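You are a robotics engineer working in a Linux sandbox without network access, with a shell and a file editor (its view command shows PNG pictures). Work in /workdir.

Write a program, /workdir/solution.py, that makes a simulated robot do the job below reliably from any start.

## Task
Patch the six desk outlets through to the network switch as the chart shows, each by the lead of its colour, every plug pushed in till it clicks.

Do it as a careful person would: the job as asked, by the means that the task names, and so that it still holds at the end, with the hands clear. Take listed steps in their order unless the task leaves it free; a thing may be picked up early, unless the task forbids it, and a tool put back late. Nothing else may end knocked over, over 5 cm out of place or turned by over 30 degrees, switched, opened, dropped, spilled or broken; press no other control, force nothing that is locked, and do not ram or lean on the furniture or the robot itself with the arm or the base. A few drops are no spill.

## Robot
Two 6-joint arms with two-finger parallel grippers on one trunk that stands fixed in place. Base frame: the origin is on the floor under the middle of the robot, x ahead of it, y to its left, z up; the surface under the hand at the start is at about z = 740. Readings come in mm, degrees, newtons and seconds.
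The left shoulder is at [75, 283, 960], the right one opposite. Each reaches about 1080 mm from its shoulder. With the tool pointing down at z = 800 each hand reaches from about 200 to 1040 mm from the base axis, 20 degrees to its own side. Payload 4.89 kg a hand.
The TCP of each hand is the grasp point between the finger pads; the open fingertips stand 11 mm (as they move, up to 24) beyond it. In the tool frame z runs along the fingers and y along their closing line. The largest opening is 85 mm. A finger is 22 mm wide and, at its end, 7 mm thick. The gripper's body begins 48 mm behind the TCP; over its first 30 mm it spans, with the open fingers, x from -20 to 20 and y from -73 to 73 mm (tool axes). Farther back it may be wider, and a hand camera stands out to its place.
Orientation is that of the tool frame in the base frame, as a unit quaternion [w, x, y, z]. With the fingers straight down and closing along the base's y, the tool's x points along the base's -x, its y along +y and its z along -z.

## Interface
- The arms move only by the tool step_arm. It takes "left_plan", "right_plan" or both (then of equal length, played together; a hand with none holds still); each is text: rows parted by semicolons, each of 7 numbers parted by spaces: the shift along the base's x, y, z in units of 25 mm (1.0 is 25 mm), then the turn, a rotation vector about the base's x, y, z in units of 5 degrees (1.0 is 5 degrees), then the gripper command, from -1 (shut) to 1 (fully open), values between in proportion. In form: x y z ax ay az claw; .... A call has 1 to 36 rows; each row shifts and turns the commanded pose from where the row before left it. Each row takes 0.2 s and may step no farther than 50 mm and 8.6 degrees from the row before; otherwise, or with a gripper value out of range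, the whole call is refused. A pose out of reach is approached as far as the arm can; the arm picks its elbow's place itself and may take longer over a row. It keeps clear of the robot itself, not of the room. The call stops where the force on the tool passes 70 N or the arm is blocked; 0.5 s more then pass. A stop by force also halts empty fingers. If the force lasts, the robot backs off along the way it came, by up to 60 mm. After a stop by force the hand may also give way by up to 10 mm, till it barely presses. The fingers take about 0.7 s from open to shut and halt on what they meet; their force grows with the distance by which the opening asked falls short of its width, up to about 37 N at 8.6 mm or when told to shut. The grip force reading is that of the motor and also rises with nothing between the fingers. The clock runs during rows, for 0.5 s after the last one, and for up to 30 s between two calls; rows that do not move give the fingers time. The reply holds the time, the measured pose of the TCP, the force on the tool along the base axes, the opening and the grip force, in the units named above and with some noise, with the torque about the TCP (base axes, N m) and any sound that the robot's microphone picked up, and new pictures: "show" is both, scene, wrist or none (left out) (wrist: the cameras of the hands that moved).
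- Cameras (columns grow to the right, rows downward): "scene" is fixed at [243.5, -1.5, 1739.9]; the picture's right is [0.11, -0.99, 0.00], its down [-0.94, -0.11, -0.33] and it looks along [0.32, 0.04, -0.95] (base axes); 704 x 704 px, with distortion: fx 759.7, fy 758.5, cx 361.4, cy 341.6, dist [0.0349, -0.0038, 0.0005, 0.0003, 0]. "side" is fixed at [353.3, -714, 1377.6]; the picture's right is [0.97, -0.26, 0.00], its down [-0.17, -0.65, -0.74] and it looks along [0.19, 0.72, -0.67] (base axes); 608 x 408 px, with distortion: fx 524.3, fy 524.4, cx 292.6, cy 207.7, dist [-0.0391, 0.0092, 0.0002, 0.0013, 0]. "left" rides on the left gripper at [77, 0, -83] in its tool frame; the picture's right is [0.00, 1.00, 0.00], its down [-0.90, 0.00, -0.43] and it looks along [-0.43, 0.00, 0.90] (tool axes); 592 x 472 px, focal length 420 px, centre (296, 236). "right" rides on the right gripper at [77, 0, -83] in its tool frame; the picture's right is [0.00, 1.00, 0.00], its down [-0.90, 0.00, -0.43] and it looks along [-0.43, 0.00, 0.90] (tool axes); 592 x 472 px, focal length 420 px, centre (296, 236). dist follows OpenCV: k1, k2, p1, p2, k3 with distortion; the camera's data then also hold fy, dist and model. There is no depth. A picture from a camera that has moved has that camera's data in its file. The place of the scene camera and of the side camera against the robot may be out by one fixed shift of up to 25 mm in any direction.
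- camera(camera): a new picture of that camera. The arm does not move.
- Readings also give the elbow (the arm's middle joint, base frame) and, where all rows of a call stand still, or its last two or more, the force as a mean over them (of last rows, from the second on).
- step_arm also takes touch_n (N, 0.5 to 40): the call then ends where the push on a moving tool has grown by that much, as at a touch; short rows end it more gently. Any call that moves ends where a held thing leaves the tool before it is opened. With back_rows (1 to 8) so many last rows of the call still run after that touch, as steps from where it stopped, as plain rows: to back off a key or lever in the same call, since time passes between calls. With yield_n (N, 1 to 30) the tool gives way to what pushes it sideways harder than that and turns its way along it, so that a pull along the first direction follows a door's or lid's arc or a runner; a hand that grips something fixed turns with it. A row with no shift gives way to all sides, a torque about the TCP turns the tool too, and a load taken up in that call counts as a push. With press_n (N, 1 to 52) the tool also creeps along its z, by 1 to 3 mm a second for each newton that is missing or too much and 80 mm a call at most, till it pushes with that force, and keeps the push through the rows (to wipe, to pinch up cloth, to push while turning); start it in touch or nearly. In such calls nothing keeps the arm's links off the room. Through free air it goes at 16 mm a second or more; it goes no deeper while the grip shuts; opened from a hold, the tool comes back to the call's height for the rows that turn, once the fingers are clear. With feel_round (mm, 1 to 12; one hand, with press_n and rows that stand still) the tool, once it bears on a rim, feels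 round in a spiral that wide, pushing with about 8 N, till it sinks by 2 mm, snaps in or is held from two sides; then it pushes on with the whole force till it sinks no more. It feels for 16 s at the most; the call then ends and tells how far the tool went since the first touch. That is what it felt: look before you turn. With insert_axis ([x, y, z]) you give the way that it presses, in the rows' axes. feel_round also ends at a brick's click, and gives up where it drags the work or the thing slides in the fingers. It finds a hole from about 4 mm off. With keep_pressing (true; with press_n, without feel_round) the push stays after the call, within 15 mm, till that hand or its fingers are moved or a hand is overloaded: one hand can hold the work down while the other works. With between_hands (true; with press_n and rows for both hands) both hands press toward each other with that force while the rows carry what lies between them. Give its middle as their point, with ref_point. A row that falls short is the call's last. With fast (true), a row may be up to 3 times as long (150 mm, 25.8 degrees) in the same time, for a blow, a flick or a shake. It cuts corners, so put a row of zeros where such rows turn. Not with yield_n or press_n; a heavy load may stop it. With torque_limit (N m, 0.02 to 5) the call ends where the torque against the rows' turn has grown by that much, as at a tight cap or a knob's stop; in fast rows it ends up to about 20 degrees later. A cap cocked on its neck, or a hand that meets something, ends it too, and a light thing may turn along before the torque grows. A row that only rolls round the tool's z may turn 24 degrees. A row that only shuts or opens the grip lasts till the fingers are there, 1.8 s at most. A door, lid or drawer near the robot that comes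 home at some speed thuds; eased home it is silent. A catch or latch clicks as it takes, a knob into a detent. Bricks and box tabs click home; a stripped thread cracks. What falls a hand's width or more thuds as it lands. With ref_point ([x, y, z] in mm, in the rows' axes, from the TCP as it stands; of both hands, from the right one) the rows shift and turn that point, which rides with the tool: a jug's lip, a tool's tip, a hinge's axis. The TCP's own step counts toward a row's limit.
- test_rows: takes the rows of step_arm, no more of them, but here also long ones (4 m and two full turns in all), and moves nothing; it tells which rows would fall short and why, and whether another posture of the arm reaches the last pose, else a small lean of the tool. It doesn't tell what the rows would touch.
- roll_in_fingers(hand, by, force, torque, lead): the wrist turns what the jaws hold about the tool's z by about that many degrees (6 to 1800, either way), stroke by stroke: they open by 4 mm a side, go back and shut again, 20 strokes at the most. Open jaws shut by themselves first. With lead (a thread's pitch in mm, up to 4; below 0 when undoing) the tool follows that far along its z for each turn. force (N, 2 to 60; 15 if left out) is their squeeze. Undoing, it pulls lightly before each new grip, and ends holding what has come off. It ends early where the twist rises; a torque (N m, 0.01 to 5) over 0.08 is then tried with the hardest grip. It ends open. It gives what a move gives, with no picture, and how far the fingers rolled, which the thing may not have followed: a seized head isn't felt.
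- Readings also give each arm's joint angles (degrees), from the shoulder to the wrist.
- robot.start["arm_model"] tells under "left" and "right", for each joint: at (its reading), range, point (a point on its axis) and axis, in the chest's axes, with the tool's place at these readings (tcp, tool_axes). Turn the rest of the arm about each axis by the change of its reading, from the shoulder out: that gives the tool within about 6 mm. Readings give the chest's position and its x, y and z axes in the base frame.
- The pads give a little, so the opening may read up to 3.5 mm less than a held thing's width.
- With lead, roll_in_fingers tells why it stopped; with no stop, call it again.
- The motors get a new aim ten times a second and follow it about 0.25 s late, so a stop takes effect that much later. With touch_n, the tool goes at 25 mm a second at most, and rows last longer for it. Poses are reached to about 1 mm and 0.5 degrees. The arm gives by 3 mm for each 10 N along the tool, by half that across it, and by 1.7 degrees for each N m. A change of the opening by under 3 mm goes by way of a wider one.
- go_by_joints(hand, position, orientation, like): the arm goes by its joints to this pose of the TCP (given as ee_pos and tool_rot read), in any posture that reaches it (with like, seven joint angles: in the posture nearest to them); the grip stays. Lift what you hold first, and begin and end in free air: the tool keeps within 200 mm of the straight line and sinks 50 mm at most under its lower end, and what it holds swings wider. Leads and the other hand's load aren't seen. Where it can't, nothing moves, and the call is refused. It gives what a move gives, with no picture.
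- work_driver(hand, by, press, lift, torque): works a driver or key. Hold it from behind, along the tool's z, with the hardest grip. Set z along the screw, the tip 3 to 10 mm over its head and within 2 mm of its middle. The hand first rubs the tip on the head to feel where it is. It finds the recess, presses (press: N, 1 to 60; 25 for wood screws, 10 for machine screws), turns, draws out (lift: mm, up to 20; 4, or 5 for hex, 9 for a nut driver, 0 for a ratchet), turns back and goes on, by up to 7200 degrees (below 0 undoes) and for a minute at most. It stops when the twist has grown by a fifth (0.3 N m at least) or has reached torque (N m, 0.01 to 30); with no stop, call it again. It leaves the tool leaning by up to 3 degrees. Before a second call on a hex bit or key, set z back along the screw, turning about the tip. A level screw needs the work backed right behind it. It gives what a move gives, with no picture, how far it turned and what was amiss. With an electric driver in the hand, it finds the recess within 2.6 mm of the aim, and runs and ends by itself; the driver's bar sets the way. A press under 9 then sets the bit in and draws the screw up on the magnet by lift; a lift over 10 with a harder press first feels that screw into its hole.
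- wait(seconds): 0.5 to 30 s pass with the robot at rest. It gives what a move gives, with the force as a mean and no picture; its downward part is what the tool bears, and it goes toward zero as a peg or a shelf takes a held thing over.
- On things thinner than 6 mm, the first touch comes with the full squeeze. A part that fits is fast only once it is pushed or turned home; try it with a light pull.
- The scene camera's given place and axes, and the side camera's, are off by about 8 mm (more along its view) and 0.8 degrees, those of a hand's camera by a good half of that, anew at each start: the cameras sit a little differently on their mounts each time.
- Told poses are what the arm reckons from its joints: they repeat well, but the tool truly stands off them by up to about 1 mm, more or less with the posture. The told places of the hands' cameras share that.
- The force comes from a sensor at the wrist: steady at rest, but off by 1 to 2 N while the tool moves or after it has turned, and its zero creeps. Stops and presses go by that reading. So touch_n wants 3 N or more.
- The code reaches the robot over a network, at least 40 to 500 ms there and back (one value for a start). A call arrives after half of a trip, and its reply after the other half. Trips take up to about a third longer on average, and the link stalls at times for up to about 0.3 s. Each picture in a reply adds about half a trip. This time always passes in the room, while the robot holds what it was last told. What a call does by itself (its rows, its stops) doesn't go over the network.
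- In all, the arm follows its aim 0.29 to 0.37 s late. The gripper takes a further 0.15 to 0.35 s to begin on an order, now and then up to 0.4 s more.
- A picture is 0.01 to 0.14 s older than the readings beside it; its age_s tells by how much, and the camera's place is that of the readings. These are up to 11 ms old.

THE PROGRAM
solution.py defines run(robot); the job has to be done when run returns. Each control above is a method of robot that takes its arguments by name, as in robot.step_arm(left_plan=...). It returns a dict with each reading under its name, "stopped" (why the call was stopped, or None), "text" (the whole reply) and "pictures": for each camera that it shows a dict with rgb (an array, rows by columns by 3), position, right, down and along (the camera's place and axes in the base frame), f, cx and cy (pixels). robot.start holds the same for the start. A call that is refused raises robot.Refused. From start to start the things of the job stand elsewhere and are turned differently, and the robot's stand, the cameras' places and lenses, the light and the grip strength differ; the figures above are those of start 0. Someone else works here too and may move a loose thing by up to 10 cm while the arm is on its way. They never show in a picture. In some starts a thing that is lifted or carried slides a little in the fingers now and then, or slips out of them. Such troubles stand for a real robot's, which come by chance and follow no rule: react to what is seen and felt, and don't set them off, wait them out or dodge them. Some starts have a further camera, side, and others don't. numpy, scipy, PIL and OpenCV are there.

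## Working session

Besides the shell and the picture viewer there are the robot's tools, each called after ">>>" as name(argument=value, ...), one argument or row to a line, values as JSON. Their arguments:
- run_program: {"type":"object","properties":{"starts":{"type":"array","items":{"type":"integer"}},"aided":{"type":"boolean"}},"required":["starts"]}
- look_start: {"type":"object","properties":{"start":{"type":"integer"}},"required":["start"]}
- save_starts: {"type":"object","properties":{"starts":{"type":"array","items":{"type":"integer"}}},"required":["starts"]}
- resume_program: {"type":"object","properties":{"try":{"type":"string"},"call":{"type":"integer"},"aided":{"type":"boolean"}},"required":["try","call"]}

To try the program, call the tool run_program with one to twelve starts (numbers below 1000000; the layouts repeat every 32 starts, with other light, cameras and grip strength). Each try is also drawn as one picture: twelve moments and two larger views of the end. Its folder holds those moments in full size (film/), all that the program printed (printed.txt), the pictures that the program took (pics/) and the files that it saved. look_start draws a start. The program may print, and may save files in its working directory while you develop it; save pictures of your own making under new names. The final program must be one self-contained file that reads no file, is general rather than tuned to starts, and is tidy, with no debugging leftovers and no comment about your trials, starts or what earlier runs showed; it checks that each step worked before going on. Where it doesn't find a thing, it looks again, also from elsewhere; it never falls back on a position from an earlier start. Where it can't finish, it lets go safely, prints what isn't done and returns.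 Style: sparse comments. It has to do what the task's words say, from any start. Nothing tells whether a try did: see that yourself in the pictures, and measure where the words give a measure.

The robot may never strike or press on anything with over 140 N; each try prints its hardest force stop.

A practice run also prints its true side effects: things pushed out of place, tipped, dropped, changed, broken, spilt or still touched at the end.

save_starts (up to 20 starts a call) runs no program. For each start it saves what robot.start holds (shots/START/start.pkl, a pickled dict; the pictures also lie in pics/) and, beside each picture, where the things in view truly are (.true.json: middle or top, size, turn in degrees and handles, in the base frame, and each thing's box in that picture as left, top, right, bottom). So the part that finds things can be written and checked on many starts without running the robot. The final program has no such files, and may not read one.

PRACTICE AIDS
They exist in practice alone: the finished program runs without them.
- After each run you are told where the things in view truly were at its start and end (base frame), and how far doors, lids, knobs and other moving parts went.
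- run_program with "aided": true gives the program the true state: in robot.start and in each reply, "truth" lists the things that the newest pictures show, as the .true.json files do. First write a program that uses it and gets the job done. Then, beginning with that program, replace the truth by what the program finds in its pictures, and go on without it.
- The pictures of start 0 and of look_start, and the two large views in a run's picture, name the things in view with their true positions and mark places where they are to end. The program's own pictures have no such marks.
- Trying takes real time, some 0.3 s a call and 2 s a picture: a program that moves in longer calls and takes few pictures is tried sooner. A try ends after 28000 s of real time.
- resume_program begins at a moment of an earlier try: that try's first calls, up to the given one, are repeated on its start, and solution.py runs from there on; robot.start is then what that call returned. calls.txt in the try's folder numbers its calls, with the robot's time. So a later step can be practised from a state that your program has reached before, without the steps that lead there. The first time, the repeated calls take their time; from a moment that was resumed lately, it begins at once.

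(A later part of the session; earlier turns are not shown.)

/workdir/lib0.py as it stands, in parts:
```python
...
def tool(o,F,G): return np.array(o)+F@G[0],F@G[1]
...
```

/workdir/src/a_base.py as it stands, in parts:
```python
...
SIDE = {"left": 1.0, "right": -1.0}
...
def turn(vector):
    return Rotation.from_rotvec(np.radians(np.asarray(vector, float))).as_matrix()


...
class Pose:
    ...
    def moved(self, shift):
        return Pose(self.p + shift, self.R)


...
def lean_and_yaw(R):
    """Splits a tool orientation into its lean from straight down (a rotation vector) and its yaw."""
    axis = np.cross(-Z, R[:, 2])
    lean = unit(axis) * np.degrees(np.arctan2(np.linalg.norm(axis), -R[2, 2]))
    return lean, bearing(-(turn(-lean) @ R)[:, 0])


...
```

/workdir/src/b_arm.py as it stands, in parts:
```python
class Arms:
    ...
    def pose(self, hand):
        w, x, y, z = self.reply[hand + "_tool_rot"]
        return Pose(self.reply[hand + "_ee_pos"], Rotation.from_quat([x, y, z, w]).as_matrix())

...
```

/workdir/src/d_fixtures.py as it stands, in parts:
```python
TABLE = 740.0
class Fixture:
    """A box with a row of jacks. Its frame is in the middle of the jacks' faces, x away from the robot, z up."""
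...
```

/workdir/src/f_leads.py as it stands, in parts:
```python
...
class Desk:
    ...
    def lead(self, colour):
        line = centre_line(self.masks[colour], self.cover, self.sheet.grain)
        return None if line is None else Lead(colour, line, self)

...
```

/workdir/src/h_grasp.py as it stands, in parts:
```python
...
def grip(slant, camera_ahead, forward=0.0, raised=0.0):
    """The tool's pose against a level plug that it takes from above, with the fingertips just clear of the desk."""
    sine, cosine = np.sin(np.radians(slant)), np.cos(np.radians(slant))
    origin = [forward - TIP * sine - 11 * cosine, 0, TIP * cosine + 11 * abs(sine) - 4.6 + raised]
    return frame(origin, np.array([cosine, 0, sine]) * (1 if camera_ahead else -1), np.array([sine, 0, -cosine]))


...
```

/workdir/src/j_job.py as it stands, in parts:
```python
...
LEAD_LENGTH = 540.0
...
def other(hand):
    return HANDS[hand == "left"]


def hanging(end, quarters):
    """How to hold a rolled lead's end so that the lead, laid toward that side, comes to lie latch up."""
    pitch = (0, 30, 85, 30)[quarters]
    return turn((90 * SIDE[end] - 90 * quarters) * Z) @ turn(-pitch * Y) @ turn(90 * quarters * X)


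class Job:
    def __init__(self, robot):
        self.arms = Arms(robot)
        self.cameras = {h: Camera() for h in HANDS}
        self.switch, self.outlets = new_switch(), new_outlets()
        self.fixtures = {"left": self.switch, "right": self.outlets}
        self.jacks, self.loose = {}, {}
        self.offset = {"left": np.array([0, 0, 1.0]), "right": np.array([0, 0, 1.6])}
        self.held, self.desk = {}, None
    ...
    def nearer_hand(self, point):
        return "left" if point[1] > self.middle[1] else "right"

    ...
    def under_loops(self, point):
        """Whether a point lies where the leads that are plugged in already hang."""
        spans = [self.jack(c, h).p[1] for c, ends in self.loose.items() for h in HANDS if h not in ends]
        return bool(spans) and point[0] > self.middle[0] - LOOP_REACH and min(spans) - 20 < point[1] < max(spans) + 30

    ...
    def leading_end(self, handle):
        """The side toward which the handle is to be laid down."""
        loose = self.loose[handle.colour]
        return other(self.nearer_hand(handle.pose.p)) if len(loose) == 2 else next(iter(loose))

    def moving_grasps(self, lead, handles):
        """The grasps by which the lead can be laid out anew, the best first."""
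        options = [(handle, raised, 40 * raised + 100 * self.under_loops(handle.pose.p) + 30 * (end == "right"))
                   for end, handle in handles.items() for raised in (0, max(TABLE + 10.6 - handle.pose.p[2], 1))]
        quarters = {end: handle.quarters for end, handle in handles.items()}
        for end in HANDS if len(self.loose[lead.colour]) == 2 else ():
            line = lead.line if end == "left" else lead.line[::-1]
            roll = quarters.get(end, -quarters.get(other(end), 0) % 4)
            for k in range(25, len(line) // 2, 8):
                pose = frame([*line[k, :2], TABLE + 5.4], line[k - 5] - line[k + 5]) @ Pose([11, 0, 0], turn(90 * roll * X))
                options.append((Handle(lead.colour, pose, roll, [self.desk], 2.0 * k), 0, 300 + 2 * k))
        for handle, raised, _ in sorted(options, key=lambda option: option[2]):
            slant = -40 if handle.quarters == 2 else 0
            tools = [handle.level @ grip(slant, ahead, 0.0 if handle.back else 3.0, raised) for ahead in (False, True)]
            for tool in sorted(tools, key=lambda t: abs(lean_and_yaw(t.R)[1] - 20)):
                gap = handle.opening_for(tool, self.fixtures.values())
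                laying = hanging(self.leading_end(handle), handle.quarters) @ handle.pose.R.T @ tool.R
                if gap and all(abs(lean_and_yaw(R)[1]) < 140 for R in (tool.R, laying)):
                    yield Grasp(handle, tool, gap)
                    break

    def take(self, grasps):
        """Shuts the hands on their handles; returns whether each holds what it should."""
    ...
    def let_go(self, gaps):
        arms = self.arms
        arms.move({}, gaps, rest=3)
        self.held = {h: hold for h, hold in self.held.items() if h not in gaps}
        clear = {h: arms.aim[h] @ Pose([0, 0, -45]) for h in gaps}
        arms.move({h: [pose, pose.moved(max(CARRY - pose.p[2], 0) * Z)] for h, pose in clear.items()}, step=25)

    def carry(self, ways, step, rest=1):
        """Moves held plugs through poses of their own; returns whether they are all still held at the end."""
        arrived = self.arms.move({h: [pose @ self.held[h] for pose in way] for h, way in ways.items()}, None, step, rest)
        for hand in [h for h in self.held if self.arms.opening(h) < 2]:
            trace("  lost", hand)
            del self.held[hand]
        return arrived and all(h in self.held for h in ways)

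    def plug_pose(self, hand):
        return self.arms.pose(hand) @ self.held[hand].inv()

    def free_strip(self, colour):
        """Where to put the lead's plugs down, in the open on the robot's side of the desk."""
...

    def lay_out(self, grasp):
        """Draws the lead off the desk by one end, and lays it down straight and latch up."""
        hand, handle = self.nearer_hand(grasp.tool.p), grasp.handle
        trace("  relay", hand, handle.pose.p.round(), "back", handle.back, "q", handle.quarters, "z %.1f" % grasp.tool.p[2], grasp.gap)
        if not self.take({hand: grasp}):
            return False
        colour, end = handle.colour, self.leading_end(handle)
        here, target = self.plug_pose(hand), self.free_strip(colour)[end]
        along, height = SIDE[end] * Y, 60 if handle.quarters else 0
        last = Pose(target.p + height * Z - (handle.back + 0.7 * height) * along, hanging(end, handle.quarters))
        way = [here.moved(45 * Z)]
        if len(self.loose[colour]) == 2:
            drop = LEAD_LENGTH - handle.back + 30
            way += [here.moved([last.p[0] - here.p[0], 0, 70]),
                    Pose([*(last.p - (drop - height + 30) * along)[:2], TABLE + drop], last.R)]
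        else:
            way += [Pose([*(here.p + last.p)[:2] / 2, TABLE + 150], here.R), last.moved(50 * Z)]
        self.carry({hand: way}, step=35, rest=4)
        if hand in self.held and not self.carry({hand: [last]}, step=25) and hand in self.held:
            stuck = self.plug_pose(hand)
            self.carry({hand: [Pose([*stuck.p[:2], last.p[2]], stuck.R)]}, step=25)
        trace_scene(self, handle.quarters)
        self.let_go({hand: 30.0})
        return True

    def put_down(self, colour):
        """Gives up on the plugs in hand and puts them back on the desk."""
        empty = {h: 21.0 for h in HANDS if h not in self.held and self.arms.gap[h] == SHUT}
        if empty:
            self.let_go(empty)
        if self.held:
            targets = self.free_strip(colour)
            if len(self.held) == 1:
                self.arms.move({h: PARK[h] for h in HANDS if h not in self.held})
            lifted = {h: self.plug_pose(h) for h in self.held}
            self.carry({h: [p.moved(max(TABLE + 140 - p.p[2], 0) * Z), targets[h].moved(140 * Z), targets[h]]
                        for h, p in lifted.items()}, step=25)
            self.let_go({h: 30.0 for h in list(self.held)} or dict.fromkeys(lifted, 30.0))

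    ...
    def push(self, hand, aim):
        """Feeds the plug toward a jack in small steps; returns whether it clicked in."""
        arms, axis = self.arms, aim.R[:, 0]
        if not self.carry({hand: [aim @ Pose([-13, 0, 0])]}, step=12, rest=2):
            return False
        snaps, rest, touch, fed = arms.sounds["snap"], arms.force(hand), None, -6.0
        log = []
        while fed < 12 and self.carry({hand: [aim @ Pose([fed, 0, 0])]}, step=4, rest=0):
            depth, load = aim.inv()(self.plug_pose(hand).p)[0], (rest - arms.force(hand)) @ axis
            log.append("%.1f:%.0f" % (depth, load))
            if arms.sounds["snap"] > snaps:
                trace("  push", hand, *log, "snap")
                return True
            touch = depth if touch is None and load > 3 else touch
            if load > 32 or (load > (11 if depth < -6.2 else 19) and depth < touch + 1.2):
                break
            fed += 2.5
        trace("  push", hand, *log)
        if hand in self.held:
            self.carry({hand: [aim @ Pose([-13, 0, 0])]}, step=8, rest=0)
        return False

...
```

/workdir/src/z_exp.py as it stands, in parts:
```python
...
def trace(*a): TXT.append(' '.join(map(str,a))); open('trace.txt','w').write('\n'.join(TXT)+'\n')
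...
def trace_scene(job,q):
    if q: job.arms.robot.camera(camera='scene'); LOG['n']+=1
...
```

```bash
cd /workdir && cat src/c_view.py src/d_fixtures.py src/e_chart.py
```

```text
# Middle and half width of each lead colour's hue, and its least saturation.
COLOURS = {"red": (-6, 17, 0.36), "orange": (21, 9.5, 0.54), "yellow": (50, 13, 0.48),
           "green": (130, 38, 0.27), "blue": (227, 13, 0.41), "purple": (272, 26, 0.24)}
LENS = Pose([77, 0, -83], Rotation.from_euler("ZX", [90, -25.3], degrees=True).as_matrix())


class Camera:
    """What is learnt of a hand's camera: how it truly sits against its told place, and its colour cast."""

    def __init__(self):
        self.mount, self.cast = Pose(), np.ones(3, np.float32)

    def balance(self, pictures):
        pixels = np.concatenate([cv2.blur(p["rgb"], (5, 5))[:300:3, ::3].reshape(-1, 3) for p in pictures]) + 0.5
        grey = pixels[(np.ptp(pixels, axis=1) < 0.35 * pixels.max(1))]
        mat = grey[grey.sum(1) <= np.percentile(grey.sum(1), 50)].mean(0)
        self.cast = (mat / mat.mean()).astype(np.float32)


class View:
    def __init__(self, picture, camera):
        self.camera = camera
        self.f = np.array([picture["f"], picture.get("fy", picture["f"])], float)
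        self.centre = np.array([picture["cx"], picture["cy"]], float) - 0.5
        self.rgb = np.ascontiguousarray(picture["rgb"]).astype(np.float32) / camera.cast
        axes = np.stack([picture["right"], picture["down"], picture["along"]], 1)
        self.told = Pose(picture["position"], Rotation.from_matrix(axes).as_matrix())

    @property
    def pose(self):
        return self.told @ self.camera.mount

    def project(self, points, pose=None):
        local = (pose or self.pose).inv()(points)
        return local[..., :2] / np.maximum(local[..., 2:], 1.0) * self.f + self.centre

    def ray(self, pixel):
        return self.pose.R @ unit([*(np.asarray(pixel) - self.centre) / self.f, 1.0])

    def sample(self, points, image=None):
        pixels = self.project(points).astype(np.float32)
        return cv2.remap(self.rgb if image is None else image, pixels, None, cv2.INTER_LINEAR)

    def shows(self, points):
        """Which points are in the picture and not behind the open fingers."""
        pixels = self.project(points)
        across, down = np.moveaxis((pixels - self.centre) / self.f, -1, 0)
        inside = ((pixels > 1) & (pixels < np.array(self.rgb.shape[1::-1]) - 2)).all(-1)
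        return inside & ((down < 0.15) | (np.abs(across) < 0.27))


class Sheet:
    """A pixel grid on the x-y plane of a pose: columns run along x, rows along y."""

    def __init__(self, plane, xs, ys, grain):
        self.plane, self.grain, self.corner = plane, grain, np.array([xs[0], ys[0]], float)
        u, v = np.meshgrid(np.arange(xs[0], xs[1] + grain / 2, grain), np.arange(ys[0], ys[1] + grain / 2, grain))
        self.points = plane(np.stack([u, v, 0 * u], -1))

    def point(self, pixels):
        flat = np.asarray(pixels, float) * self.grain + self.corner
        return self.plane(np.concatenate([flat, 0 * flat[..., :1]], -1))

    def pixel(self, points):
        return (self.plane.inv()(points)[..., :2] - self.corner) / self.grain

    def draw(self, views, hides=None):
        """The sheet as the nearest camera sees each of its points; black where none does."""
        image, nearest = np.zeros(self.points.shape, np.float32), np.full(self.points.shape[:2], np.inf)
        for view in views:
            away = np.where(view.shows(self.points), np.linalg.norm(self.points - view.pose.p, axis=-1), np.inf)
            if hides:
                away[hides(view.pose.p, self.points)] = np.inf
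            image[away < nearest] = view.sample(self.points)[away < nearest]
            nearest = np.minimum(nearest, away)
        return image


def level(origin, yaw=0.0):
    """A level plane as one reads it from the robot's side: x to the right, y toward the reader."""
    return frame(origin, heading(yaw - 90), -Z)


def viewpoint(target, distance, yaw=0.0, lean=(0, 0, 0)):
    """The tool pose that has the target in the middle of the hand camera's picture."""
    tool = tool_pose([0, 0, 0], yaw, lean)
    return tool.moved(target - (tool @ LENS)([0, 0, distance]))


def ramp(values, low, high):
    return np.clip((values - low) / (high - low), 0, 1)


def disc(diameter):
    return cv2.getStructuringElement(cv2.MORPH_ELLIPSE, (int(diameter) | 1,) * 2)


def hsv_of(rgb, blur=0.7):
    return cv2.cvtColor(cv2.GaussianBlur(rgb, (0, 0), blur), cv2.COLOR_RGB2HSV)


def tint(hsv, colour):
    """How surely each pixel has a lead's colour, from 0 to 1."""
    hue, spread, least = COLOURS[colour]
    return (ramp(np.abs(wrap(hsv[..., 0] - hue)), spread + 2, spread - 2) * ramp(hsv[..., 1], least - 0.1, least + 0.1)
            * ramp(hsv[..., 1] * hsv[..., 2], 6, 14)).astype(np.float32)


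def blobs(mask):
    """The boxes (left, top, width, height) and areas of a mask's connected parts, and its labels."""
    _, labels, stats, _ = cv2.connectedComponentsWithStats(mask.astype(np.uint8))
    return stats[1:, :4], stats[1:, 4], labels


TABLE = 740.0


class Fixture:
    """A box with a row of jacks. Its frame is in the middle of the jacks' faces, x away from the robot, z up."""

    def __init__(self, count, pitch, height, facing, boxes):
        self.count, self.pitch, self.height, self.facing = count, pitch, height, facing
        self.boxes = np.array(boxes, float)
        self.pose = None

    def place(self, origin, yaw):
        self.pose = frame(origin, heading(yaw))

    @property
    def yaw(self):
        return bearing(self.pose.R[:, 0])

    def jack(self, index, pose=None):
        return (pose or self.pose) @ Pose([0, ((self.count - 1) / 2 - index) * self.pitch, 0], self.facing)

    def distance(self, points):
        local = self.pose.inv()(points)[..., None, :]
        beyond = np.maximum(self.boxes[:, 0] - local, local - self.boxes[:, 1])
        return (np.linalg.norm(np.maximum(beyond, 0), axis=-1) + np.minimum(beyond.max(-1), 0)).min(-1)

    def hides(self, eye, points):
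        """Which points lie behind the fixture's body."""
        eye, points = self.pose.inv()(eye), self.pose.inv()(points)
        low, high = ((side - eye) / (points - eye + 1e-9) for side in self.boxes[-1])
        return np.minimum(low, high).max(-1) < np.minimum(np.maximum(low, high).min(-1), 1)


def new_switch():
    return Fixture(8, 26.0, TABLE + 46, np.eye(3), [[(0, -100, -8), (10, 100, 9)], [(9, -113, -46), (78, 113, 28)]])


def new_outlets():
    return Fixture(6, 36.0, TABLE + 40, frame([0, 0, 0], -Z, -X).R,
                   [[(-8, -99, -10), (7, 99, 0)], [(-28, -111, -40), (43, 111, -9)]])


def find_switch(switch, views):
    """Looks for the row of white port numbers on the switch's blue top."""
    sheet = Sheet(level([0, 0, switch.height + 25]), (-450, 300), (-1000, -550), 1.0)
    shares = np.linspace(0, 1, switch.count)[:, None]
    for view in views:
        image = sheet.draw([view])
        hsv, red = hsv_of(image), cv2.GaussianBlur(image[..., 0], (0, 0), 0.7)
        blue = (np.abs(wrap(hsv[..., 0] - 211)) < 14) & (hsv[..., 1] > 0.22)
        top = cv2.morphologyEx(blue.astype(np.uint8), cv2.MORPH_CLOSE, disc(21)) > 0
        ground, peak = cv2.morphologyEx(red, cv2.MORPH_OPEN, disc(11)), cv2.dilate(red * top, disc(15))
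        boxes, _, _ = blobs(top & (red > 1.5 * ground) & (red > 0.4 * ground + 0.6 * peak))
        boxes = boxes[(boxes[:, 3] > 12) & (boxes[:, 3] < 25) & (boxes[:, 2] > 4) & (boxes[:, 2] < 20)]
        marks = sheet.point(boxes[:, :2] + (boxes[:, 2:] - 1) / 2)
        for first, last in itertools.permutations(marks, 2):
            if first[1] > last[1] and abs(np.linalg.norm(last - first) / switch.pitch - switch.count + 1) < 0.5:
                if (cKDTree(marks).query(first + shares * (last - first))[0] < 4).sum() >= switch.count - 1:
                    yaw = bearing(first - last) - 90
                    switch.place((first + last) / 2 - 22 * heading(yaw) - 25 * Z, yaw)
                    return True
    return False


def find_outlets(outlets, views):
    """Looks for the white slab of the outlet strip with its dark openings."""
    sheet = Sheet(level([0, 0, outlets.height - 5]), (-200, 550), (-1000, -550), 2.0)
    hsv = hsv_of(sheet.draw(views), 0.5)
    pale = hsv[..., 2] * ramp(hsv[..., 1], 0.35, 0.2).astype(np.float32)
    v, u = np.mgrid[-60:61:2, -130:131:2]
    best = 0.55
    for yaw in range(-16, 17, 2):
        across, back = np.tensordot(turn(yaw * Z)[:2, :2], [u, v], 1)
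        slab = (np.abs(across) < 110) & (back > -43) & (back < 28)
        holes = (np.abs(across % outlets.pitch - outlets.pitch / 2) < 6) & (np.abs(back) < 5)
        scores = cv2.matchTemplate(pale, (slab & ~holes).astype(np.float32), cv2.TM_CCOEFF_NORMED)
        _, score, _, corner = cv2.minMaxLoc(scores)
        if score > best:
            best = score
            outlets.place(sheet.point(np.add(corner, [65, 30])) + 5 * Z, yaw)
    return best > 0.55


def spot_jack(view, jack, reach):
    """The pixel at the middle of a jack's opening, looked for within reach of where it should be."""
    def edges(image):
        return cv2.GaussianBlur(image, (0, 0), 1.5) - cv2.GaussianBlur(image, (0, 0), 7)

    face = jack @ frame([0, 0, 0], Y, X)
    sheet = Sheet(face, (-10 - reach[0], 10 + reach[0]), (-10 - reach[1], 10 + reach[1]), 0.2)
    if not view.shows(face([[-8, -7, 0], [8, -7, 0], [-8, 8, 0], [8, 8, 0]])).all():
        return None
    v, u = np.mgrid[-50:51, -50:51] * 0.2
    hole = np.maximum(ramp(np.abs(u), 6.1, 5.9) * ramp(np.abs(v), 4.1, 3.9),
                      ramp(np.abs(u), 2.6, 2.4) * ramp(np.abs(v - 3), 3.7, 3.5))
    model = edges(-hole.astype(np.float32))[19:-14, 12:-12]
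    seen = edges(np.log(view.sample(sheet.points).mean(-1) + 20))[19:-14, 12:-12]
    scores = cv2.matchTemplate(seen, model, cv2.TM_CCOEFF_NORMED)
    _, score, _, (column, row) = cv2.minMaxLoc(scores[1:-1, 1:-1])
    if score < 0.5:
        return None
    peak = scores[row:row + 3, column:column + 3]
    fine = [np.clip((a - c) / min(2 * (a - 2 * b + c), -1e-6), -1, 1) for a, b, c in (peak[1], peak[:, 1])]
    return view.project(sheet.point(np.add([column + 51, row + 51], fine)))


def gauge(fixture, camera, views):
    """Fits the fixture's place, and how the camera sits on the hand, to the jacks seen from several sides."""
    def split(x):
        return frame(x[:3], heading(x[3])), Pose(x[4:7], turn(x[7:]))

    def misses(x):
        pose, mount = split(x)
        lenses = {view: view.told @ mount for view in views}
        jacks = [fixture.jack(i, pose).p for i in range(fixture.count)]
        return np.array([view.project(jacks[i], lenses[view]) - pixel for view, i, pixel in marks])

    def residuals(x):
        return np.concatenate([misses(x).ravel(), [x[2] - fixture.height], x[4:7] / 5, x[7:] / 0.6])

    x = np.array([*fixture.pose.p, fixture.yaw, *camera.mount.p, *turn_of(camera.mount.R)])
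    for reach in ((11, 16), (5, 7), (3, 3)):
        marks = [(v, i, spot_jack(v, fixture.jack(i), reach)) for v in views for i in range(fixture.count)]
        marks = [mark for mark in marks if mark[2] is not None]
        if len(marks) < 10:
            return False
        for loss in ("soft_l1", "cauchy"):
            x = least_squares(residuals, x, loss=loss, f_scale=1.5).x
        fixture.pose, camera.mount = split(x)
    good = np.linalg.norm(misses(x), axis=1) < 3
    trace("gauge", x.round(1), good.sum())
    ends = {i for (_, i, _), fits in zip(marks, good) if fits}
    return good.sum() >= 10 and len({v for (v, _, _), fits in zip(marks, good) if fits}) >= 3 and (
        {0, fixture.count - 1} <= ends or len(ends) >= fixture.count - 2)


def ink_of(rgb, grain):
    """How much darker than the ground round it each grey pixel is."""
    grey = rgb.mean(-1)
    ground = cv2.morphologyEx(grey, cv2.MORPH_CLOSE, disc(9 / grain))
    chroma = np.ptp(cv2.GaussianBlur(rgb, (0, 0), 0.6 / grain), axis=-1) / (ground + 1)
    coloured = cv2.dilate(ramp(chroma, 0.25, 0.35), disc(2 / grain))
    return ((1 - grey / (ground + 1)) * (1 - coloured)).astype(np.float32)


def writing_in(ink, least_height):
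    """The part of a strip that holds its tall marks, or None."""
    boxes, _, _ = blobs(ink > max(0.5 * np.percentile(ink, 99.5), 0.15))
    boxes = boxes[(boxes[:, 3] > least_height) & (boxes[:, 3] < len(ink) - 1)]
    if not len(boxes):
        return None
    (left, top), (right, bottom) = boxes[:, :2].min(0), (boxes[:, :2] + boxes[:, 2:]).max(0)
    return ink[top:bottom, left:right]


def likeness(writing, strip, height):
    """How well some writing, brought to a height in pixels, matches what is printed in a strip."""
    best, strip = 0.0, cv2.GaussianBlur(strip, (0, 0), height / 25)
    for tall, wide in itertools.product((0.95, 1.0, 1.05), (0.92, 1.0, 1.08)):
        scale = tall * height / len(writing)
        model = np.pad(cv2.resize(writing, None, fx=scale * wide, fy=scale, interpolation=cv2.INTER_CUBIC), 4)
        if model.shape[1] <= strip.shape[1]:
            model = cv2.GaussianBlur(model, (0, 0), height / 25)
            best = max(best, cv2.matchTemplate(strip, model, cv2.TM_CCOEFF_NORMED).max())
    return best


def jack_numbers(fixture, view, offset, size, light):
    """The strips in which a fixture's jacks are numbered, and the height of the numbers in pixels."""
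    strips = []
    for index in range(fixture.count):
        middle = fixture.jack(index).p + fixture.pose.R @ offset
        sheet = Sheet(level(middle, fixture.yaw), (-size[0], size[0]), (-size[1], size[1]), 0.3)
        rgb = view.sample(sheet.points)
        strips.append(ink_of(np.repeat(300 - rgb[..., :1], 3, -1) if light else rgb, 0.3))
    heights = [len(w) for w in (writing_in(strip, 25) for strip in strips) if w is not None]
    return [np.pad(strip, 8) for strip in strips], np.median(heights or [1])


def chart_rows(view, middle, yaw):
    """For each colour's bar on the chart, the writing to its left and to its right."""
    sheet = Sheet(level(middle, yaw) @ Pose(R=turn([69, 0, 0])), (-330, 330), (-170, 150), 0.6)
    rgb = sheet.draw([view])
    hsv, ink, rows = hsv_of(rgb), ink_of(rgb, 0.6), {}
    for colour in COLOURS:
        boxes, areas, _ = blobs(cv2.morphologyEx((tint(hsv, colour) > 0.5).astype(np.uint8), cv2.MORPH_CLOSE, disc(5)))
        bars = [(area, *box) for box, area in zip(boxes, areas) if 4 < box[2] / box[3] < 12 and 170 < box[2] < 450]
        if bars:
            _, left, top, width, height = max(bars)
            band = ink[max(top - height // 4, 0):top + height + height // 4]
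            sides = band[:, max(left - width * 11 // 20, 0):left], band[:, left + width:left + width * 27 // 20]
            rows[colour] = [writing_in(side, 0.6 * height) if side.size else None for side in sides]
    return {colour: row for colour, row in rows.items() if all(w is not None for w in row)}


def match_numbers(writings, strips, height):
    """Gives each writing its own jack; None unless every other way of doing so fits clearly worse."""
    scores = np.array([[likeness(w, strip, height) for strip in strips] for w in writings])
    rows, jacks = linear_sum_assignment(-scores)
    for row, jack in zip(rows, jacks):
        others = scores.copy()
        others[row, jack] = -1
        if others[linear_sum_assignment(-others)].sum() > scores[rows, jacks].sum() - 0.02:
            return None
    return jacks if np.median(scores[rows, jacks]) > 0.7 else None
```

```bash
cd /workdir && cat src/f_leads.py src/g_plug.py src/z_exp.py; cat tl.sh build.sh; cat dev.py
```

```text
def thin_parts(tinted, grain):
    """The mask of a lead's colour, without specks and without things too broad to be a lead."""
    mask = (tinted > 0.5).astype(np.uint8)
    broad = cv2.morphologyEx((tinted > 0.25).astype(np.uint8), cv2.MORPH_OPEN, disc(23 / grain))
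    mask[cv2.dilate(broad, disc(31 / grain)) > 0] = 0
    mask = cv2.morphologyEx(cv2.morphologyEx(mask, cv2.MORPH_CLOSE, disc(3 / grain)), cv2.MORPH_OPEN, disc(2.5 / grain))
    _, areas, labels = blobs(mask)
    return np.append(False, areas * grain ** 2 > 25)[labels].astype(np.uint8)


def centre_line(mask, cover, grain):
    """The longest course along a mask, which may pass under what `cover` marks, as pixels 2 mm apart."""
    spots = np.argwhere(mask)[:, ::-1]
    cells = np.unique(spots * grain // 3, axis=0, return_inverse=True)[1].ravel()
    if len(spots) * grain ** 2 < 150 or cells.max() > 3000:
        return None
    spots = np.stack([np.bincount(cells, c) for c in spots.T], 1) / np.bincount(cells)[:, None]
    apart = np.linalg.norm(spots[:, None] - spots, axis=-1) * grain
    links = np.where(apart < 8, apart, 0)
    bare = cv2.dilate(cover | mask, disc(9 / grain)) == 0
    for a, b in zip(*minimum_spanning_tree(apart).nonzero()):
        if 8 <= apart[a, b] < 220:
            u, v = np.linspace(spots[a], spots[b], 30).round().astype(int).T
            links[a, b] = apart[a, b] * (bare[v, u].mean() < 0.25 + 8 / apart[a, b])
    links = sparse.csr_matrix(links)
    courses, groups = [], connected_components(links, directed=False)[1]
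    for group in np.argsort(-np.bincount(groups))[:3]:
        reach = [(groups == group) * 1.0]
        for _ in range(3):
            reach.append(np.nan_to_num(dijkstra(links, False, np.argmax(reach[-1])), posinf=-1))
        courses.append((reach[-1].max(), reach[-1], reach[-2]))
    length, forth, back = max(courses, key=lambda c: c[0])
    if length < 30:
        return None
    on = (forth >= 0) & (forth + back < length + 20)
    marks, spots = (forth - back + length)[on] / 2, spots[on]
    weights = np.exp(-0.5 * ((marks[:, None] - marks) / 3.0) ** 2)
    weights /= weights.sum(1, keepdims=True)
    marks, spots = weights @ marks, weights @ spots
    order = np.argsort(marks)
    return np.stack([np.interp(np.arange(marks.min(), marks.max(), 2.0), marks[order], c[order]) for c in spots.T], 1)


def plug_at_end(line, mask, sheet):
    """The rough pose of the plug at a course's last point, or None if the course ends without one."""
    spots = sheet.point(np.argwhere(mask)[:, ::-1])
    place = frame(line[-1], line[-4] - line[max(-16, -len(line))])
    for _ in range(3):
        local = place.inv()(spots)
        near = local[(np.abs(local[:, 1]) < 10) & (local[:, 0] > -36) & (local[:, 0] < 12)]
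        if len(near) < 10:
            return None
        front = np.percentile(near[:, 0], 98)
        boot, neck = near[near[:, 0] > front - 11], near[near[:, 0] < front - 20]
        if len(neck):
            place = frame(place([front, boot[:, 1].mean(), 0]), place.R @ (boot.mean(0) - neck.mean(0)))
    return place if len(boot) * sheet.grain ** 2 > 80 else None


class Lead:
    """A lead as it lies: its course from the left end to the right, and its plugs."""

    def __init__(self, colour, line, desk):
        sheet, mask = desk.sheet, desk.masks[colour]
        self.colour = colour
        self.line = sheet.point(line if sheet.point(line[0])[1] > sheet.point(line[-1])[1] else line[::-1])
        self.length = 2.0 * len(line)
        self.plugs = {"left": plug_at_end(self.line[::-1], mask, sheet), "right": plug_at_end(self.line, mask, sheet)}
        u, v = sheet.pixel(self.line).round().astype(int).T
        noses = [plug([a, 0, 0]) for plug in self.plugs.values() if plug for a in range(-6, 9, 2)]
        self.body = np.vstack([self.line, *noses])
        self.seen = np.append(desk.tints[colour][v, u], [0.7] * len(noses))

    def crossings_under(self, other):
        """At how many places the other lead lies on this one."""
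        apart, nearest = cKDTree(other.body).query(self.body)
        places, count = ndimage.label(ndimage.binary_closing(apart < 3.5, np.ones(5)) | (apart < 3.5))
        return sum((self.seen - other.seen[nearest])[places == k + 1].min() < -0.4 for k in range(count))


class Desk:
    """The leads on a patch of the desk, as some views show them."""

    def __init__(self, views, sheet, switch, outlets):
        self.sheet, self.rooms = sheet, {}
        hsv = hsv_of(sheet.draw(views, switch.hides))
        behind = outlets.pose.inv()(sheet.points)[..., 0] > 110
        self.tints = {c: tint(hsv, c) * ~behind for c in COLOURS}
        self.masks = {c: thin_parts(self.tints[c], sheet.grain) for c in COLOURS}
        unseen = (hsv[..., 2] < 1) | (outlets.distance(sheet.points) < 12)
        self.cover = (unseen | np.any(list(self.masks.values()), 0)).astype(np.uint8)

    def lead(self, colour):
        line = centre_line(self.masks[colour], self.cover, self.sheet.grain)
        return None if line is None else Lead(colour, line, self)

    def room(self, points, colour):
        """How far each point is from the leads of other colours."""
        if colour not in self.rooms:
            others = np.any([mask for c, mask in self.masks.items() if c != colour], 0)
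            self.rooms[colour] = cv2.distanceTransform((~others).astype(np.uint8), cv2.DIST_L2, 3) * self.sheet.grain
        return ndimage.map_coordinates(self.rooms[colour], self.sheet.pixel(points).T[::-1], order=1, mode="nearest")


def prism(*sections, bevel=0.0):
    """The corners of a body given by its cross sections (x, half width, bottom, top)."""
    return np.unique([(x, side * (half - bevel * k), z) for x, half, bottom, top in sections for side in (-1, 1)
                      for k in (0, 1) for z in (bottom + bevel * (1 - k), top - bevel * (1 - k))], axis=0)


BOOT = prism((0, 6.8, -5.5, 5.5), (-11.8, 6.7, -5.6, 5.6), (-17.8, 3.8, -4.1, 4.1), bevel=0.9)
NECK = prism((-17.8, 3.7, -4, 4), (-24, 3.3, -3.3, 3.3), (-32, 2.9, -2.9, 2.9), bevel=1.2)
NOSE = prism((0, 5.85, -3.8, 3.8), (8, 5.85, -3.8, 3.8))
LATCH = prism((6.5, 1.75, 4, 5), (-8.1, 1.75, 6.5, 7.5))


class Silhouette:
    """The coloured part of a plug as one view shows it, to be compared with a plug's shape."""

    def __init__(self, view, colour, rough):
        self.view = view
        hsv = hsv_of(view.rgb, 0.6)
        self.scale = view.f[0] / np.linalg.norm(rough.p - view.pose.p)
        window = view.project(rough(prism((12, 15, -5, 5), (-27, 15, -5, 5))))
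        inside = cv2.fillConvexPoly(np.zeros(hsv.shape[:2], np.uint8), cv2.convexHull(window.astype(np.int32)), 1)
        step = max(1, int(self.scale / 1.2))
        self.pixels = np.argwhere(inside[::step, ::step])[:, ::-1] * step
        u, v = self.pixels.T
        tinted = tint(hsv, colour)
        chroma = hsv[..., 1] * hsv[..., 2] * (tinted > 0.02)
        share = chroma / (cv2.dilate(chroma, disc(2.5 * self.scale)) + 1)
        seen = cv2.morphologyEx(np.minimum(2 * tinted, ramp(share, 0.2, 0.65)), cv2.MORPH_CLOSE, disc(3))
        others = np.max([tint(hsv[v, u], c) for c in COLOURS if c != colour], 0)
        self.seen, self.weight = seen[v, u], step / self.scale * (1 - 0.6 * others)

    def depth_in(self, corners):
        hull = cv2.convexHull(self.view.project(corners).astype(np.float32))[:, 0].astype(float)
        edges = np.roll(hull, -1, 0) - hull
        inward = edges[:, ::-1] * [-1, 1] / (np.linalg.norm(edges, axis=1, keepdims=True) + 1e-9)
        return (inward @ self.pixels.T - (hull * inward).sum(1)[:, None]).min(0)

    def misfit(self, plug, swell):
        eye = plug.inv()(self.view.pose.p)
        depth = np.maximum(self.depth_in(plug(BOOT)), self.depth_in(plug(NECK)))
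        for part, in_front in ((NOSE, eye[0] > 0), (LATCH, eye[2] > 5)):
            if in_front:
                depth = np.minimum(depth, -self.depth_in(plug(part)))
        return (ramp(depth + swell, -1.1, 1.1) - self.seen) * self.weight


def nearest_point(starts, directions):
    across = [np.eye(3) - np.outer(d, d) for d in directions]
    return np.linalg.solve(sum(across), sum(a @ s for a, s in zip(across, starts)))


def refine(function, x, steps, rounds):
    """Gauss-Newton with given difference steps; returns the parameters and the sum of squares."""
    x, now = np.array(x, float), function(x)
    for _ in range(rounds):
        slopes = np.stack([function(x + step) - now for step in np.diag(steps)], 1)
        change = -steps * np.linalg.solve(slopes.T @ slopes + 1e-3 * np.eye(len(x)), slopes.T @ now)
        trials = [(x + share * change, function(x + share * change)) for share in (1.0, 2.0)]
        better, then = min(trials, key=lambda t: t[1] @ t[1])
        if then @ then > 0.998 * now @ now:
            break
        x, now = better, then
    return x, now @ now


def fit_plug(views, colour, rough):
    """A plug's pose, how many quarter turns it is rolled from latch up, and the misfit in mm2 for each view."""
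    silhouettes = [Silhouette(view, colour, rough) for view in views]

    def pose_of(x, quarters):
        return Pose(x[:3], turn(x[3] * Z) @ turn(x[4] * Y) @ turn((x[5] + 90 * quarters) * X))

    def misfit(x, quarters):
        leanings = [(x[2] - rough.p[2]) / 4, x[4] / 6, x[5] / 6, x[6] * 2]
        return np.concatenate([s.misfit(pose_of(x, quarters), x[6]) for s in silhouettes] + [leanings])

    steps, start = np.array([0.2, 0.2, 0.3, 0.8, 1.5, 1.5, 0.2]), [*rough.p, bearing(rough.R[:, 0]), 0, 0, 0]
    start = refine(lambda x: misfit(x, 2), start, steps, 6)[0]
    fits = [(*refine(lambda x: misfit(x, q), [*start[:5], 0, 0], steps, 8), q) for q in range(4)]
    x, cost, quarters = min(fits, key=lambda fit: fit[1])
    trace("  fit", colour, x[:6].round(1), [round(f[1]) for f in fits])
    rest = TABLE + (6.8 if quarters % 2 else 5.4)
    if x[2] < rest + 1.8 and abs(x[4]) < 7 and abs(x[5]) < 10:
        free = [0, 1, 3, 6]
        x[[2, 4, 5]] = rest, 0, 0
        x[free] = refine(lambda y: misfit([y[0], y[1], rest, y[2], 0, 0, y[3]], quarters), x[free], steps[free], 6)[0]
    return pose_of(x, quarters), quarters, cost / len(views)


def slide_in_hand(view, colour, plug):
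    """How a held plug sits against where it is thought to be, and the misfit in mm2."""
    silhouette = Silhouette(view, colour, plug)

    def misfit(x):
        return np.append(silhouette.misfit(plug @ Pose(x[:3], turn(x[3] * Y)), x[4]), x * [0.5, 2, 0.7, 0.15, 2])

    steps = np.array([0.2, 0.2, 0.3, 1.5, 0.2])
    x, cost = min((refine(misfit, np.array([along, 0, 0, 0, 0.0]), steps, 10) for along in (-5, 0, 5)), key=lambda fit: fit[1])
    trace("  in hand", x.round(1), round(cost))
    return Pose([x[0], 0, x[2]], turn(x[3] * Y)), cost


def find_plug(views, desks, colour, near):
    """The rough pose of a plug close to an expected one, from where its end lies in each view."""
    ends = []
    for desk in desks:
        lead = desk.lead(colour)
        plugs = [p for p in (lead.plugs.values() if lead else ()) if p and p.R[:, 0] @ near.R[:, 0] > 0.5]
        plugs = [p for p in plugs if np.linalg.norm(p.p - near.p) < 60]
        if not plugs:
            return None
        ends.append(min(plugs, key=lambda p: np.linalg.norm(p.p - near.p)))
    rays = [unit(end.p - view.pose.p) for end, view in zip(ends, views)]
    place = nearest_point([end.p for end in ends], rays)
    if not TABLE - 6 < place[2] < TABLE + 100:
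        return None
    if place[2] < TABLE + 12:
        place = np.mean([end.p + ray * (TABLE + 5.5 - end.p[2]) / ray[2] for end, ray in zip(ends, rays)], 0)
    return frame(place, sum(end.R[:, 0] for end in ends))


import pickle
LOG={'pics':[],'holds':[],'n':0}
TXT=[]
def trace(*a): TXT.append(' '.join(map(str,a))); open('trace.txt','w').write('\n'.join(TXT)+'\n')
def trace_if(c,*a):
    if c: trace(*a)
def trace_test(t):
    LOG['n']+=1
    if 'short' in t: trace('  ! test',LOG['n'],t[:150])
def trace_limit(job,step):
    trace('--- call',LOG['n'])
    if job.arms.reply['clock']>LIMIT: trace_end(job); raise Limit
LIMIT=900
def trace_pictures(p): LOG['pics'].append(p)
def trace_reply(r):
    LOG['n']+=1
    h=[l for l in r['text'].splitlines() if l.startswith('heard') and l!='heard: snap']
    if r['stopped'] or h or 'out of reach' in r['text']: trace('  ! call',LOG['n'],str(r['stopped'])[:170],h)
def trace_desk(job,views,leads):
    im=np.clip(job.desk.sheet.draw(views)[...,::-1]*1.3,0,255).astype(np.uint8).copy()
    for l in leads.values():
        if l is None: continue
        cv2.polylines(im,[job.desk.sheet.pixel(l.line).round().astype(np.int32)],False,(255,255,255),1)
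        for p in l.plugs.values():
            if p is not None:
                a,b=job.desk.sheet.pixel(p([[0,0,0],[25,0,0]])).round().astype(int); cv2.arrowedLine(im,tuple(a),tuple(b),(255,255,255),1)
    cv2.imwrite('desk%03d.jpg'%LOG['n'],im)
def trace_hold(job,h,c):
    LOG['holds'].append((len(LOG['pics'])-1,{h:(c,job.plug_pose(h).p,job.plug_pose(h).R,job.held[h].p,job.held[h].R)}))
def trace_scene(job,q):
    if q: job.arms.robot.camera(camera='scene'); LOG['n']+=1
def trace_begin(job): np.set_printoptions(precision=2,suppress=True,linewidth=200)
def trace_end(job):
    trace('END t=%.0f'%job.arms.reply['clock'],job.arms.sounds,{c:e for c,e in job.loose.items() if e})
    print(TXT[-1])
    LOG['mount']={h:(c.mount.p,c.mount.R,c.cast) for h,c in job.cameras.items()}
    LOG['fix']={h:(f.pose.p,f.yaw) for h,f in job.fixtures.items() if f.pose}
    pickle.dump(LOG,open('log.pkl','wb'))
class Limit(Exception): pass
run_=run
def run(robot):
    try: run_(robot)
    except Limit: pass
#!/bin/sh
# brief trace: tl.sh RUN [extra exclusion regex]
grep -v "^---" runs/$1/trace.txt | grep -vE "^gauge|^  (${2:-fit})" | sed "s/\['left', 'right'\]//" | cut -c1-150
#!/bin/sh
cd /workdir && cat src/*.py > solution.py && python3 -c "import solution" && rm -rf __pycache__ && wc -l solution.py
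import glob,pickle,json,sys,time
for _f in sorted(glob.glob('/workdir/src/*.py')): exec(compile(open(_f).read(),_f,'exec'))
from mont import mont
np.set_printoptions(precision=2,suppress=True,linewidth=200)
def u8(im,g=1): return np.clip(im[...,::-1]*g,0,255).astype(np.uint8).copy()
S8=[1,5,6,13,15,16,19,20,23,25,26,31]
def log8(s): return pickle.load(open(f'/workdir/runs/008_start{s}/log.pkl','rb'))
def picof(path):
    d=json.load(open(path[:-4]+'.json')); d['rgb']=cv2.imread(path)[...,::-1]; return d
def trace(*a): print(*a)
def survey8(s):
    L=log8(s); cams={h:Camera() for h in HANDS}
    for h in HANDS: cams[h].balance([r['pictures'][h] for r in L[:2]])
    return cams,[View(r['pictures'][h],cams[h]) for r in L[:2] for h in HANDS],L
BGR={'red':(0,0,255),'orange':(0,140,255),'yellow':(0,255,255),'green':(0,255,0),'blue':(255,120,0),'purple':(255,0,200)}
def drawdesk(desk,views,leads):
    im=u8(desk.sheet.draw(views),1.3)
    for l in leads:
        if l is None: continue
        cv2.polylines(im,[desk.sheet.pixel(l.line).round().astype(np.int32)],False,(255,255,255),1)
        for p in l.plugs.values():
            if p is not None:
                a,b=desk.sheet.pixel(p([[0,0,0],[25,0,0]])).round().astype(int); cv2.arrowedLine(im,tuple(a),tuple(b),BGR[l.colour],1)
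    return im
S9=[0,1,5,13,15,19,25,26]
def load9(s):
    meta,P=pickle.load(open(f'/workdir/runs/009_start{s}/log.pkl','rb'))
    cams={h:Camera() for h in HANDS}
    for h in HANDS: p,R,c=meta['mount'][h]; cams[h].mount=Pose(p,R); cams[h].cast=c
    sw,ou=new_switch(),new_outlets(); sw.place(*meta['fix']['left']); ou.place(*meta['fix']['right'])
    return meta,[{h:View(p[h],cams[h]) for h in p} for p in P],sw,ou
def loadrun(run):
    L=pickle.load(open(f'/workdir/runs/{run}/log.pkl','rb'))
    cams={h:Camera() for h in HANDS}
    for h in HANDS: p,R,c=L['mount'][h]; cams[h].mount=Pose(p,R); cams[h].cast=c
    sw,ou=new_switch(),new_outlets(); sw.place(*L['fix']['left']); ou.place(*L['fix']['right'])
    return L,(lambda i,h:View(L['pics'][i][h],cams[h])),sw,ou
```

```bash
cd /workdir && ./tl.sh 014_start19 "at|shut|in hand|push|seated|patch" | head -90; grep -h gauge runs/01[1-4]_*/trace.txt | sort | uniq | head -20
```

```text
t=33 yellow  r1/546 o0/542 y0/544 g0/546 b0/546 p0/542
  fit yellow [543.5 365.7 745.1  90.8  -1.1  -1.1] [25, 116, 74, 119]
  fit yellow [ 547.4 -177.2  744.6  -89.3    1.3    1.8] [15, 107, 72, 104]
t=98 green  r1/544 o0/542 g0/546 b0/544 p0/542
  fit green [727.3 240.4 744.6  82.1   0.   -0.5] [19, 87, 63, 91]
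  fit green [ 641.7 -296.1  745.3  -99.7    2.1    1.3] [13, 102, 66, 101]
  relay right [ 642. -296.  745.] back 0.0 q 0 z 764.8 27.7
t=146 green  r1/546 o0/544 g0/544 b0/544 p0/544
  fit green [498.6 283.6 744.7  89.2   1.3  -1. ] [16, 90, 60, 95]
  fit green [ 480.3 -259.8  745.1  -92.1   -0.4   -1.4] [15, 98, 71, 100]
t=212 blue  r1/546 o0/544 b0/542 p0/544
  fit blue [580.8 302.5 745.4  89.8  -2.8  -1.5] [67, 43, 13, 50]
  fit blue [ 580.8 -239.9  745.5  -93.4    0.3    3.4] [66, 46, 12, 46]
  relay left [581. 302. 745.] back 0.0 q 2 z 766.3 27.7
  ! test 118 left hand would fall short: row 29, 30 (row 29: joint 3 at its end (1 is at the shoulder); short by 19.0 mm and 0.0 degrees; no clear pos
  ! test 123 left hand would fall short: row 1, 2, 4, 6 (row 1: joint 3 at its end (1 is at the shoulder); short by 12.0 mm and 0.0 degrees; no clear 
t=258 red  r0/548 o0/544 b0/538 p0/542
  fit red [617.9 231.2 744.7  86.2  -0.6  -1.4] [15, 95, 62, 98]
  fit red [ 560.6 -308.8  744.7  -97.     2.3    1.1] [14, 104, 67, 102]
  relay right [ 560. -309.  745.] back 0.0 q 0 z 764.8 27.7
t=307 red  r0/548 o0/544 b1/540 p0/544
  fit red [395.1 285.1 744.5  91.3   0.2   2. ] [17, 95, 63, 90]
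  fit red [ 431.1 -256.7  751.3  -84.7    7.    -3.7] [16, 105, 75, 106]
t=399 blue  o0/544 b0/538 p0/546
  fit blue [495.8 285.4 747.1  88.7   0.2   0.4] [125, 27, 59, 15]
  fit blue [ 420.4 -215.5  748.4 -156.4   -0.5   -9.6] [106, 15, 49, 28]
  relay left [496. 285. 747.] back 0.0 q 3 z 766.2 25.0
t=445 blue  o0/544 b0/540 p0/544
  fit blue [351.6 228.  747.6 137.1   0.7 -12.5] [65, 27, 20, 19]
  fit blue [ 502.7 -240.2  746.4  -41.7    2.1    0.5] [123, 18, 62, 37]
  relay left [352. 228. 748.] back 0.0 q 3 z 766.6 25.0
t=493 orange  o0/544 b0/546 p0/546
  fit orange [743.6 358.3 744.6  86.5  -0.7  -1.6] [18, 107, 70, 110]
  fit orange [ 708.4 -183.2  744.7  -92.7    1.6    1.6] [15, 109, 74, 107]
t=578 purple  b0/544 p0/546
  fit purple [630.9 357.1 744.7  92.3   0.3  -1.5] [25, 77, 64, 82]
  fit purple [ 635.2 -185.   745.4  -94.2    2.2    1.8] [13, 97, 63, 94]
  relay left [631. 357. 745.] back 0.0 q 0 z 764.8 27.7
t=630 purple  b0/546 p0/544
  fit purple [365.4 295.8 744.8  84.5   1.    0.9] [16, 94, 60, 87]
  fit purple [ 349.6 -246.9  745.3  -90.1    2.7    0.1] [12, 94, 67, 97]
t=713 blue  b0/546
  fit blue [421.5 274.7 746.4  85.5  -0.5   1. ] [128, 15, 60, 25]
  fit blue [ 517.3 -216.9  748.3  -16.7    2.1   -2.8] [81, 25, 32, 12]
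  relay left [422. 275. 747.] back 0.0 q 1 z 766.2 25.0
t=761 blue  b0/532
  fit blue [541.5 254.9 747.8 138.    0.5  -9.6] [122, 41, 54, 18]
  fit blue [ 484.6 -239.2  746.9 -124.8   -0.     2. ] [89, 10, 32, 28]
  relay right [ 485. -239.  747.] back 0.0 q 1 z 766.2 25.0
  ! call 407 None ['heard: thud']
t=810 blue  b0/540
  fit blue [487.8 291.7 747.   70.6  -1.2   0.7] [105, 33, 37, 14]
  fit blue [ 360.  -210.8  747.5 -143.5   -0.4   -5.7] [97, 13, 39, 30]
  relay left [488. 292. 747.] back 0.0 q 3 z 766.2 25.0
t=856 blue  b0/542
  fit blue [463.8 254.1 747.3  39.8  -0.1  -2.8] [128, 15, 64, 40]
  fit blue [ 513.3 -242.2  747.1  -56.8   -0.7    0.5] [93, 33, 32, 10]
  relay left [464. 254. 747.] back 0.0 q 1 z 766.2 25.0
t=906 blue  b0/538
  fit blue [573.8 276.1 747.1  91.8  -0.   -0. ] [126, 28, 60, 15]
  fit blue [ 471.9 -211.5  747.9 -165.3   -1.9   -7.3] [104, 13, 47, 26]
  relay left [574. 276. 747.] back 0.0 q 3 z 766.2 25.0
END t=945 {'snap': 10, 'pop': 0} {'blue': {'right', 'left'}}
gauge [ 734.6 -185.   779.6    0.     1.1    3.1    1.4   -0.3   -0.2   -0.2] 30
gauge [ 734.6 -185.   779.7    0.     1.2    3.4    1.3   -0.2   -0.2   -0.2] 30
gauge [ 784.4 -135.   779.9    0.     0.5   -5.2   -4.5   -0.3    0.7   -0.3] 30
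gauge [ 784.4 -135.   779.9    0.     0.5   -5.3   -4.4   -0.4    0.7   -0.3] 30
gauge [ 784.5 -234.5  780.     0.1   -1.4    0.9   -9.     0.1   -0.1    0.1] 30
gauge [704.3 225.2 785.7   0.1   0.5  -2.9  -3.3   0.2   0.   -0.4] 39
gauge [704.4 225.1 785.7   0.1   0.2  -3.1  -3.3   0.1   0.1  -0.4] 39
gauge [704.7 124.1 785.6  -0.   -2.2  -3.2  -4.7  -0.2   0.1  -0.1] 39
gauge [704.7 124.1 785.7  -0.1  -2.1  -3.1  -4.7  -0.1   0.1  -0. ] 39
gauge [734.5 -84.8 779.8   0.1  -1.6  -0.7 -12.9   0.1   0.1   0. ] 30
gauge [734.6 -84.8 779.7   0.1  -1.5  -1.1 -12.7   0.1   0.1   0. ] 30
gauge [754.3 174.5 786.1  -0.    2.3   0.4   6.5   0.1   0.    0.4] 39
gauge [754.4  74.9 785.9  -0.2   2.6   1.7  -1.2  -0.2   0.4  -0.1] 40
gauge [754.4 174.5 786.1  -0.    2.2   0.3   6.6   0.    0.    0.4] 39
```

```bash
cd /workdir && python3 - <<'EOF'
import re
p='src/d_fixtures.py'; s=open(p).read()
s=s.replace("Fixture(6, 36.0,","Fixture(6, 35.2,"); open(p,'w').write(s)
p='src/j_job.py'; s=open(p).read()
a=s.index("def hanging("); b=s.index("class Job")
s=s[:a]+s[b:]
s=s.replace('''        """The side toward which the handle is to be laid down."""
        loose = self.loose[handle.colour]
        return other(self.nearer_hand(handle.pose.p)) if len(loose) == 2 else next(iter(loose))
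''','''        """The side toward which the handle is to be laid down, so that a roll toward the robot rights the lead."""
        loose = self.loose[handle.colour]
        if len(loose) == 1:
            return next(iter(loose))
        return {1: "right", 3: "left"}.get(handle.quarters, other(self.nearer_hand(handle.pose.p)))
''')
s=s.replace('''        options = [(handle, raised, 40 * raised + 100 * self.under_loops(handle.pose.p) + 30 * (end == "right"))
''','''        options = [(handle, raised, 40 * raised + 100 * self.under_loops(handle.pose.p) + 30 * (end == "right")
                    + 50 * bool(handle.quarters))
''')
s=s.replace('''            slant = -40 if handle.quarters == 2 else 0
            tools = [handle.level @ grip(slant, ahead, 0.0 if handle.back else 3.0, raised) for ahead in (False, True)]
''','''            tools = [handle.level @ grip(0, ahead, 0.0 if handle.back else 3.0, raised) for ahead in (False, True)]
''')
s=s.replace('''                laying = hanging(self.leading_end(handle), handle.quarters) @ handle.pose.R.T @ tool.R
                if gap and all(abs(lean_and_yaw(R)[1]) < 140 for R in (tool.R, laying)):
''','''                if gap and abs(lean_and_yaw(tool.R)[1]) < 140:
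''')
a=s.index("    def lay_out("); b=s.index("    def put_down(")
s=s[:a]+'''    def lay_out(self, grasp):
        """Lays the lead straight on the free strip by one end; a rolled one is turned a quarter toward latch up."""
        hand, handle = self.nearer_hand(grasp.tool.p), grasp.handle
        trace("  relay", hand, handle.pose.p.round(), "back", handle.back, "q", handle.quarters, "z %.1f" % grasp.tool.p[2], grasp.gap)
        if not self.take({hand: grasp}):
            return False
        colour, end = handle.colour, self.leading_end(handle)
        here, target, along = self.plug_pose(hand), self.free_strip(colour)[end], SIDE[end] * Y
        sense = (0, -SIDE[end], 1, SIDE[end])[handle.quarters]

        def over_target(height, short, roll):
            return Pose(target.p + height * Z - (handle.back + short) * along,
                        turn(sense * roll * Y) @ target.R @ turn(90 * handle.quarters * X))

        way = [here.moved(45 * Z)]
        if len(self.loose[colour]) == 2 and end != hand:
            drop = LEAD_LENGTH - handle.back + 25
            way += [here.moved([target.p[0] - here.p[0], 0, 70]), over_target(drop, drop + 35, 0), over_target(0.8 * drop, 0.8 * drop + 35, 45)]
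        elif np.linalg.norm(here.p - target.p) > 100:
            way += [Pose([*(here.p + target.p)[:2] / 2, TABLE + 150], here.R)]
        last = over_target(17, 0, 62) if sense else over_target(0, 0, 0)
        self.carry({hand: way + [over_target(70, 25, 82)]}, step=35, rest=2)
        if hand in self.held and not self.carry({hand: [last]}, step=12) and hand in self.held:
            stuck = self.plug_pose(hand)
            self.carry({hand: [Pose([*stuck.p[:2], last.p[2]], last.R)]}, step=25)
        trace_scene(self, handle.quarters)
        self.let_go({hand: 24.0})
        return True

'''+s[b:]
s=s.replace('''                trace("  push", hand, *log, "snap")
                return True
''','''                if load < 15:
                    self.carry({hand: [aim @ Pose([fed + min((17 - load) / 2.5, 3), 0, 0])]}, step=4, rest=1)
                trace("  push", hand, *log, "snap")
                return True
''')
open(p,'w').write(s)
EOF
sed -i 's/^LIMIT=900/LIMIT=1100/' src/z_exp.py && ./build.sh; cat runs/014_start19/calls.txt | sed -n '100,112p' | cut -c1-150; grep -n "^---" runs/014_start19/trace.txt | head
```

```text
1215 solution.py
100 200.4 s step_arm
101 202.7 s step_arm
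102 203.0 s test_rows
103 205.5 s step_arm
104 205.7 s test_rows
105 208.4 s step_arm
106 208.9 s test_rows
107 211.8 s step_arm
108 214.8 s test_rows
109 218.7 s step_arm
110 219.2 s test_rows
111 221.5 s step_arm
112 222.8 s test_rows
3:--- call 11
15:--- call 47
23:--- call 66
35:--- call 103
44:--- call 124
52:--- call 143
68:--- call 202
75:--- call 222
82:--- call 242
97:--- call 295
```

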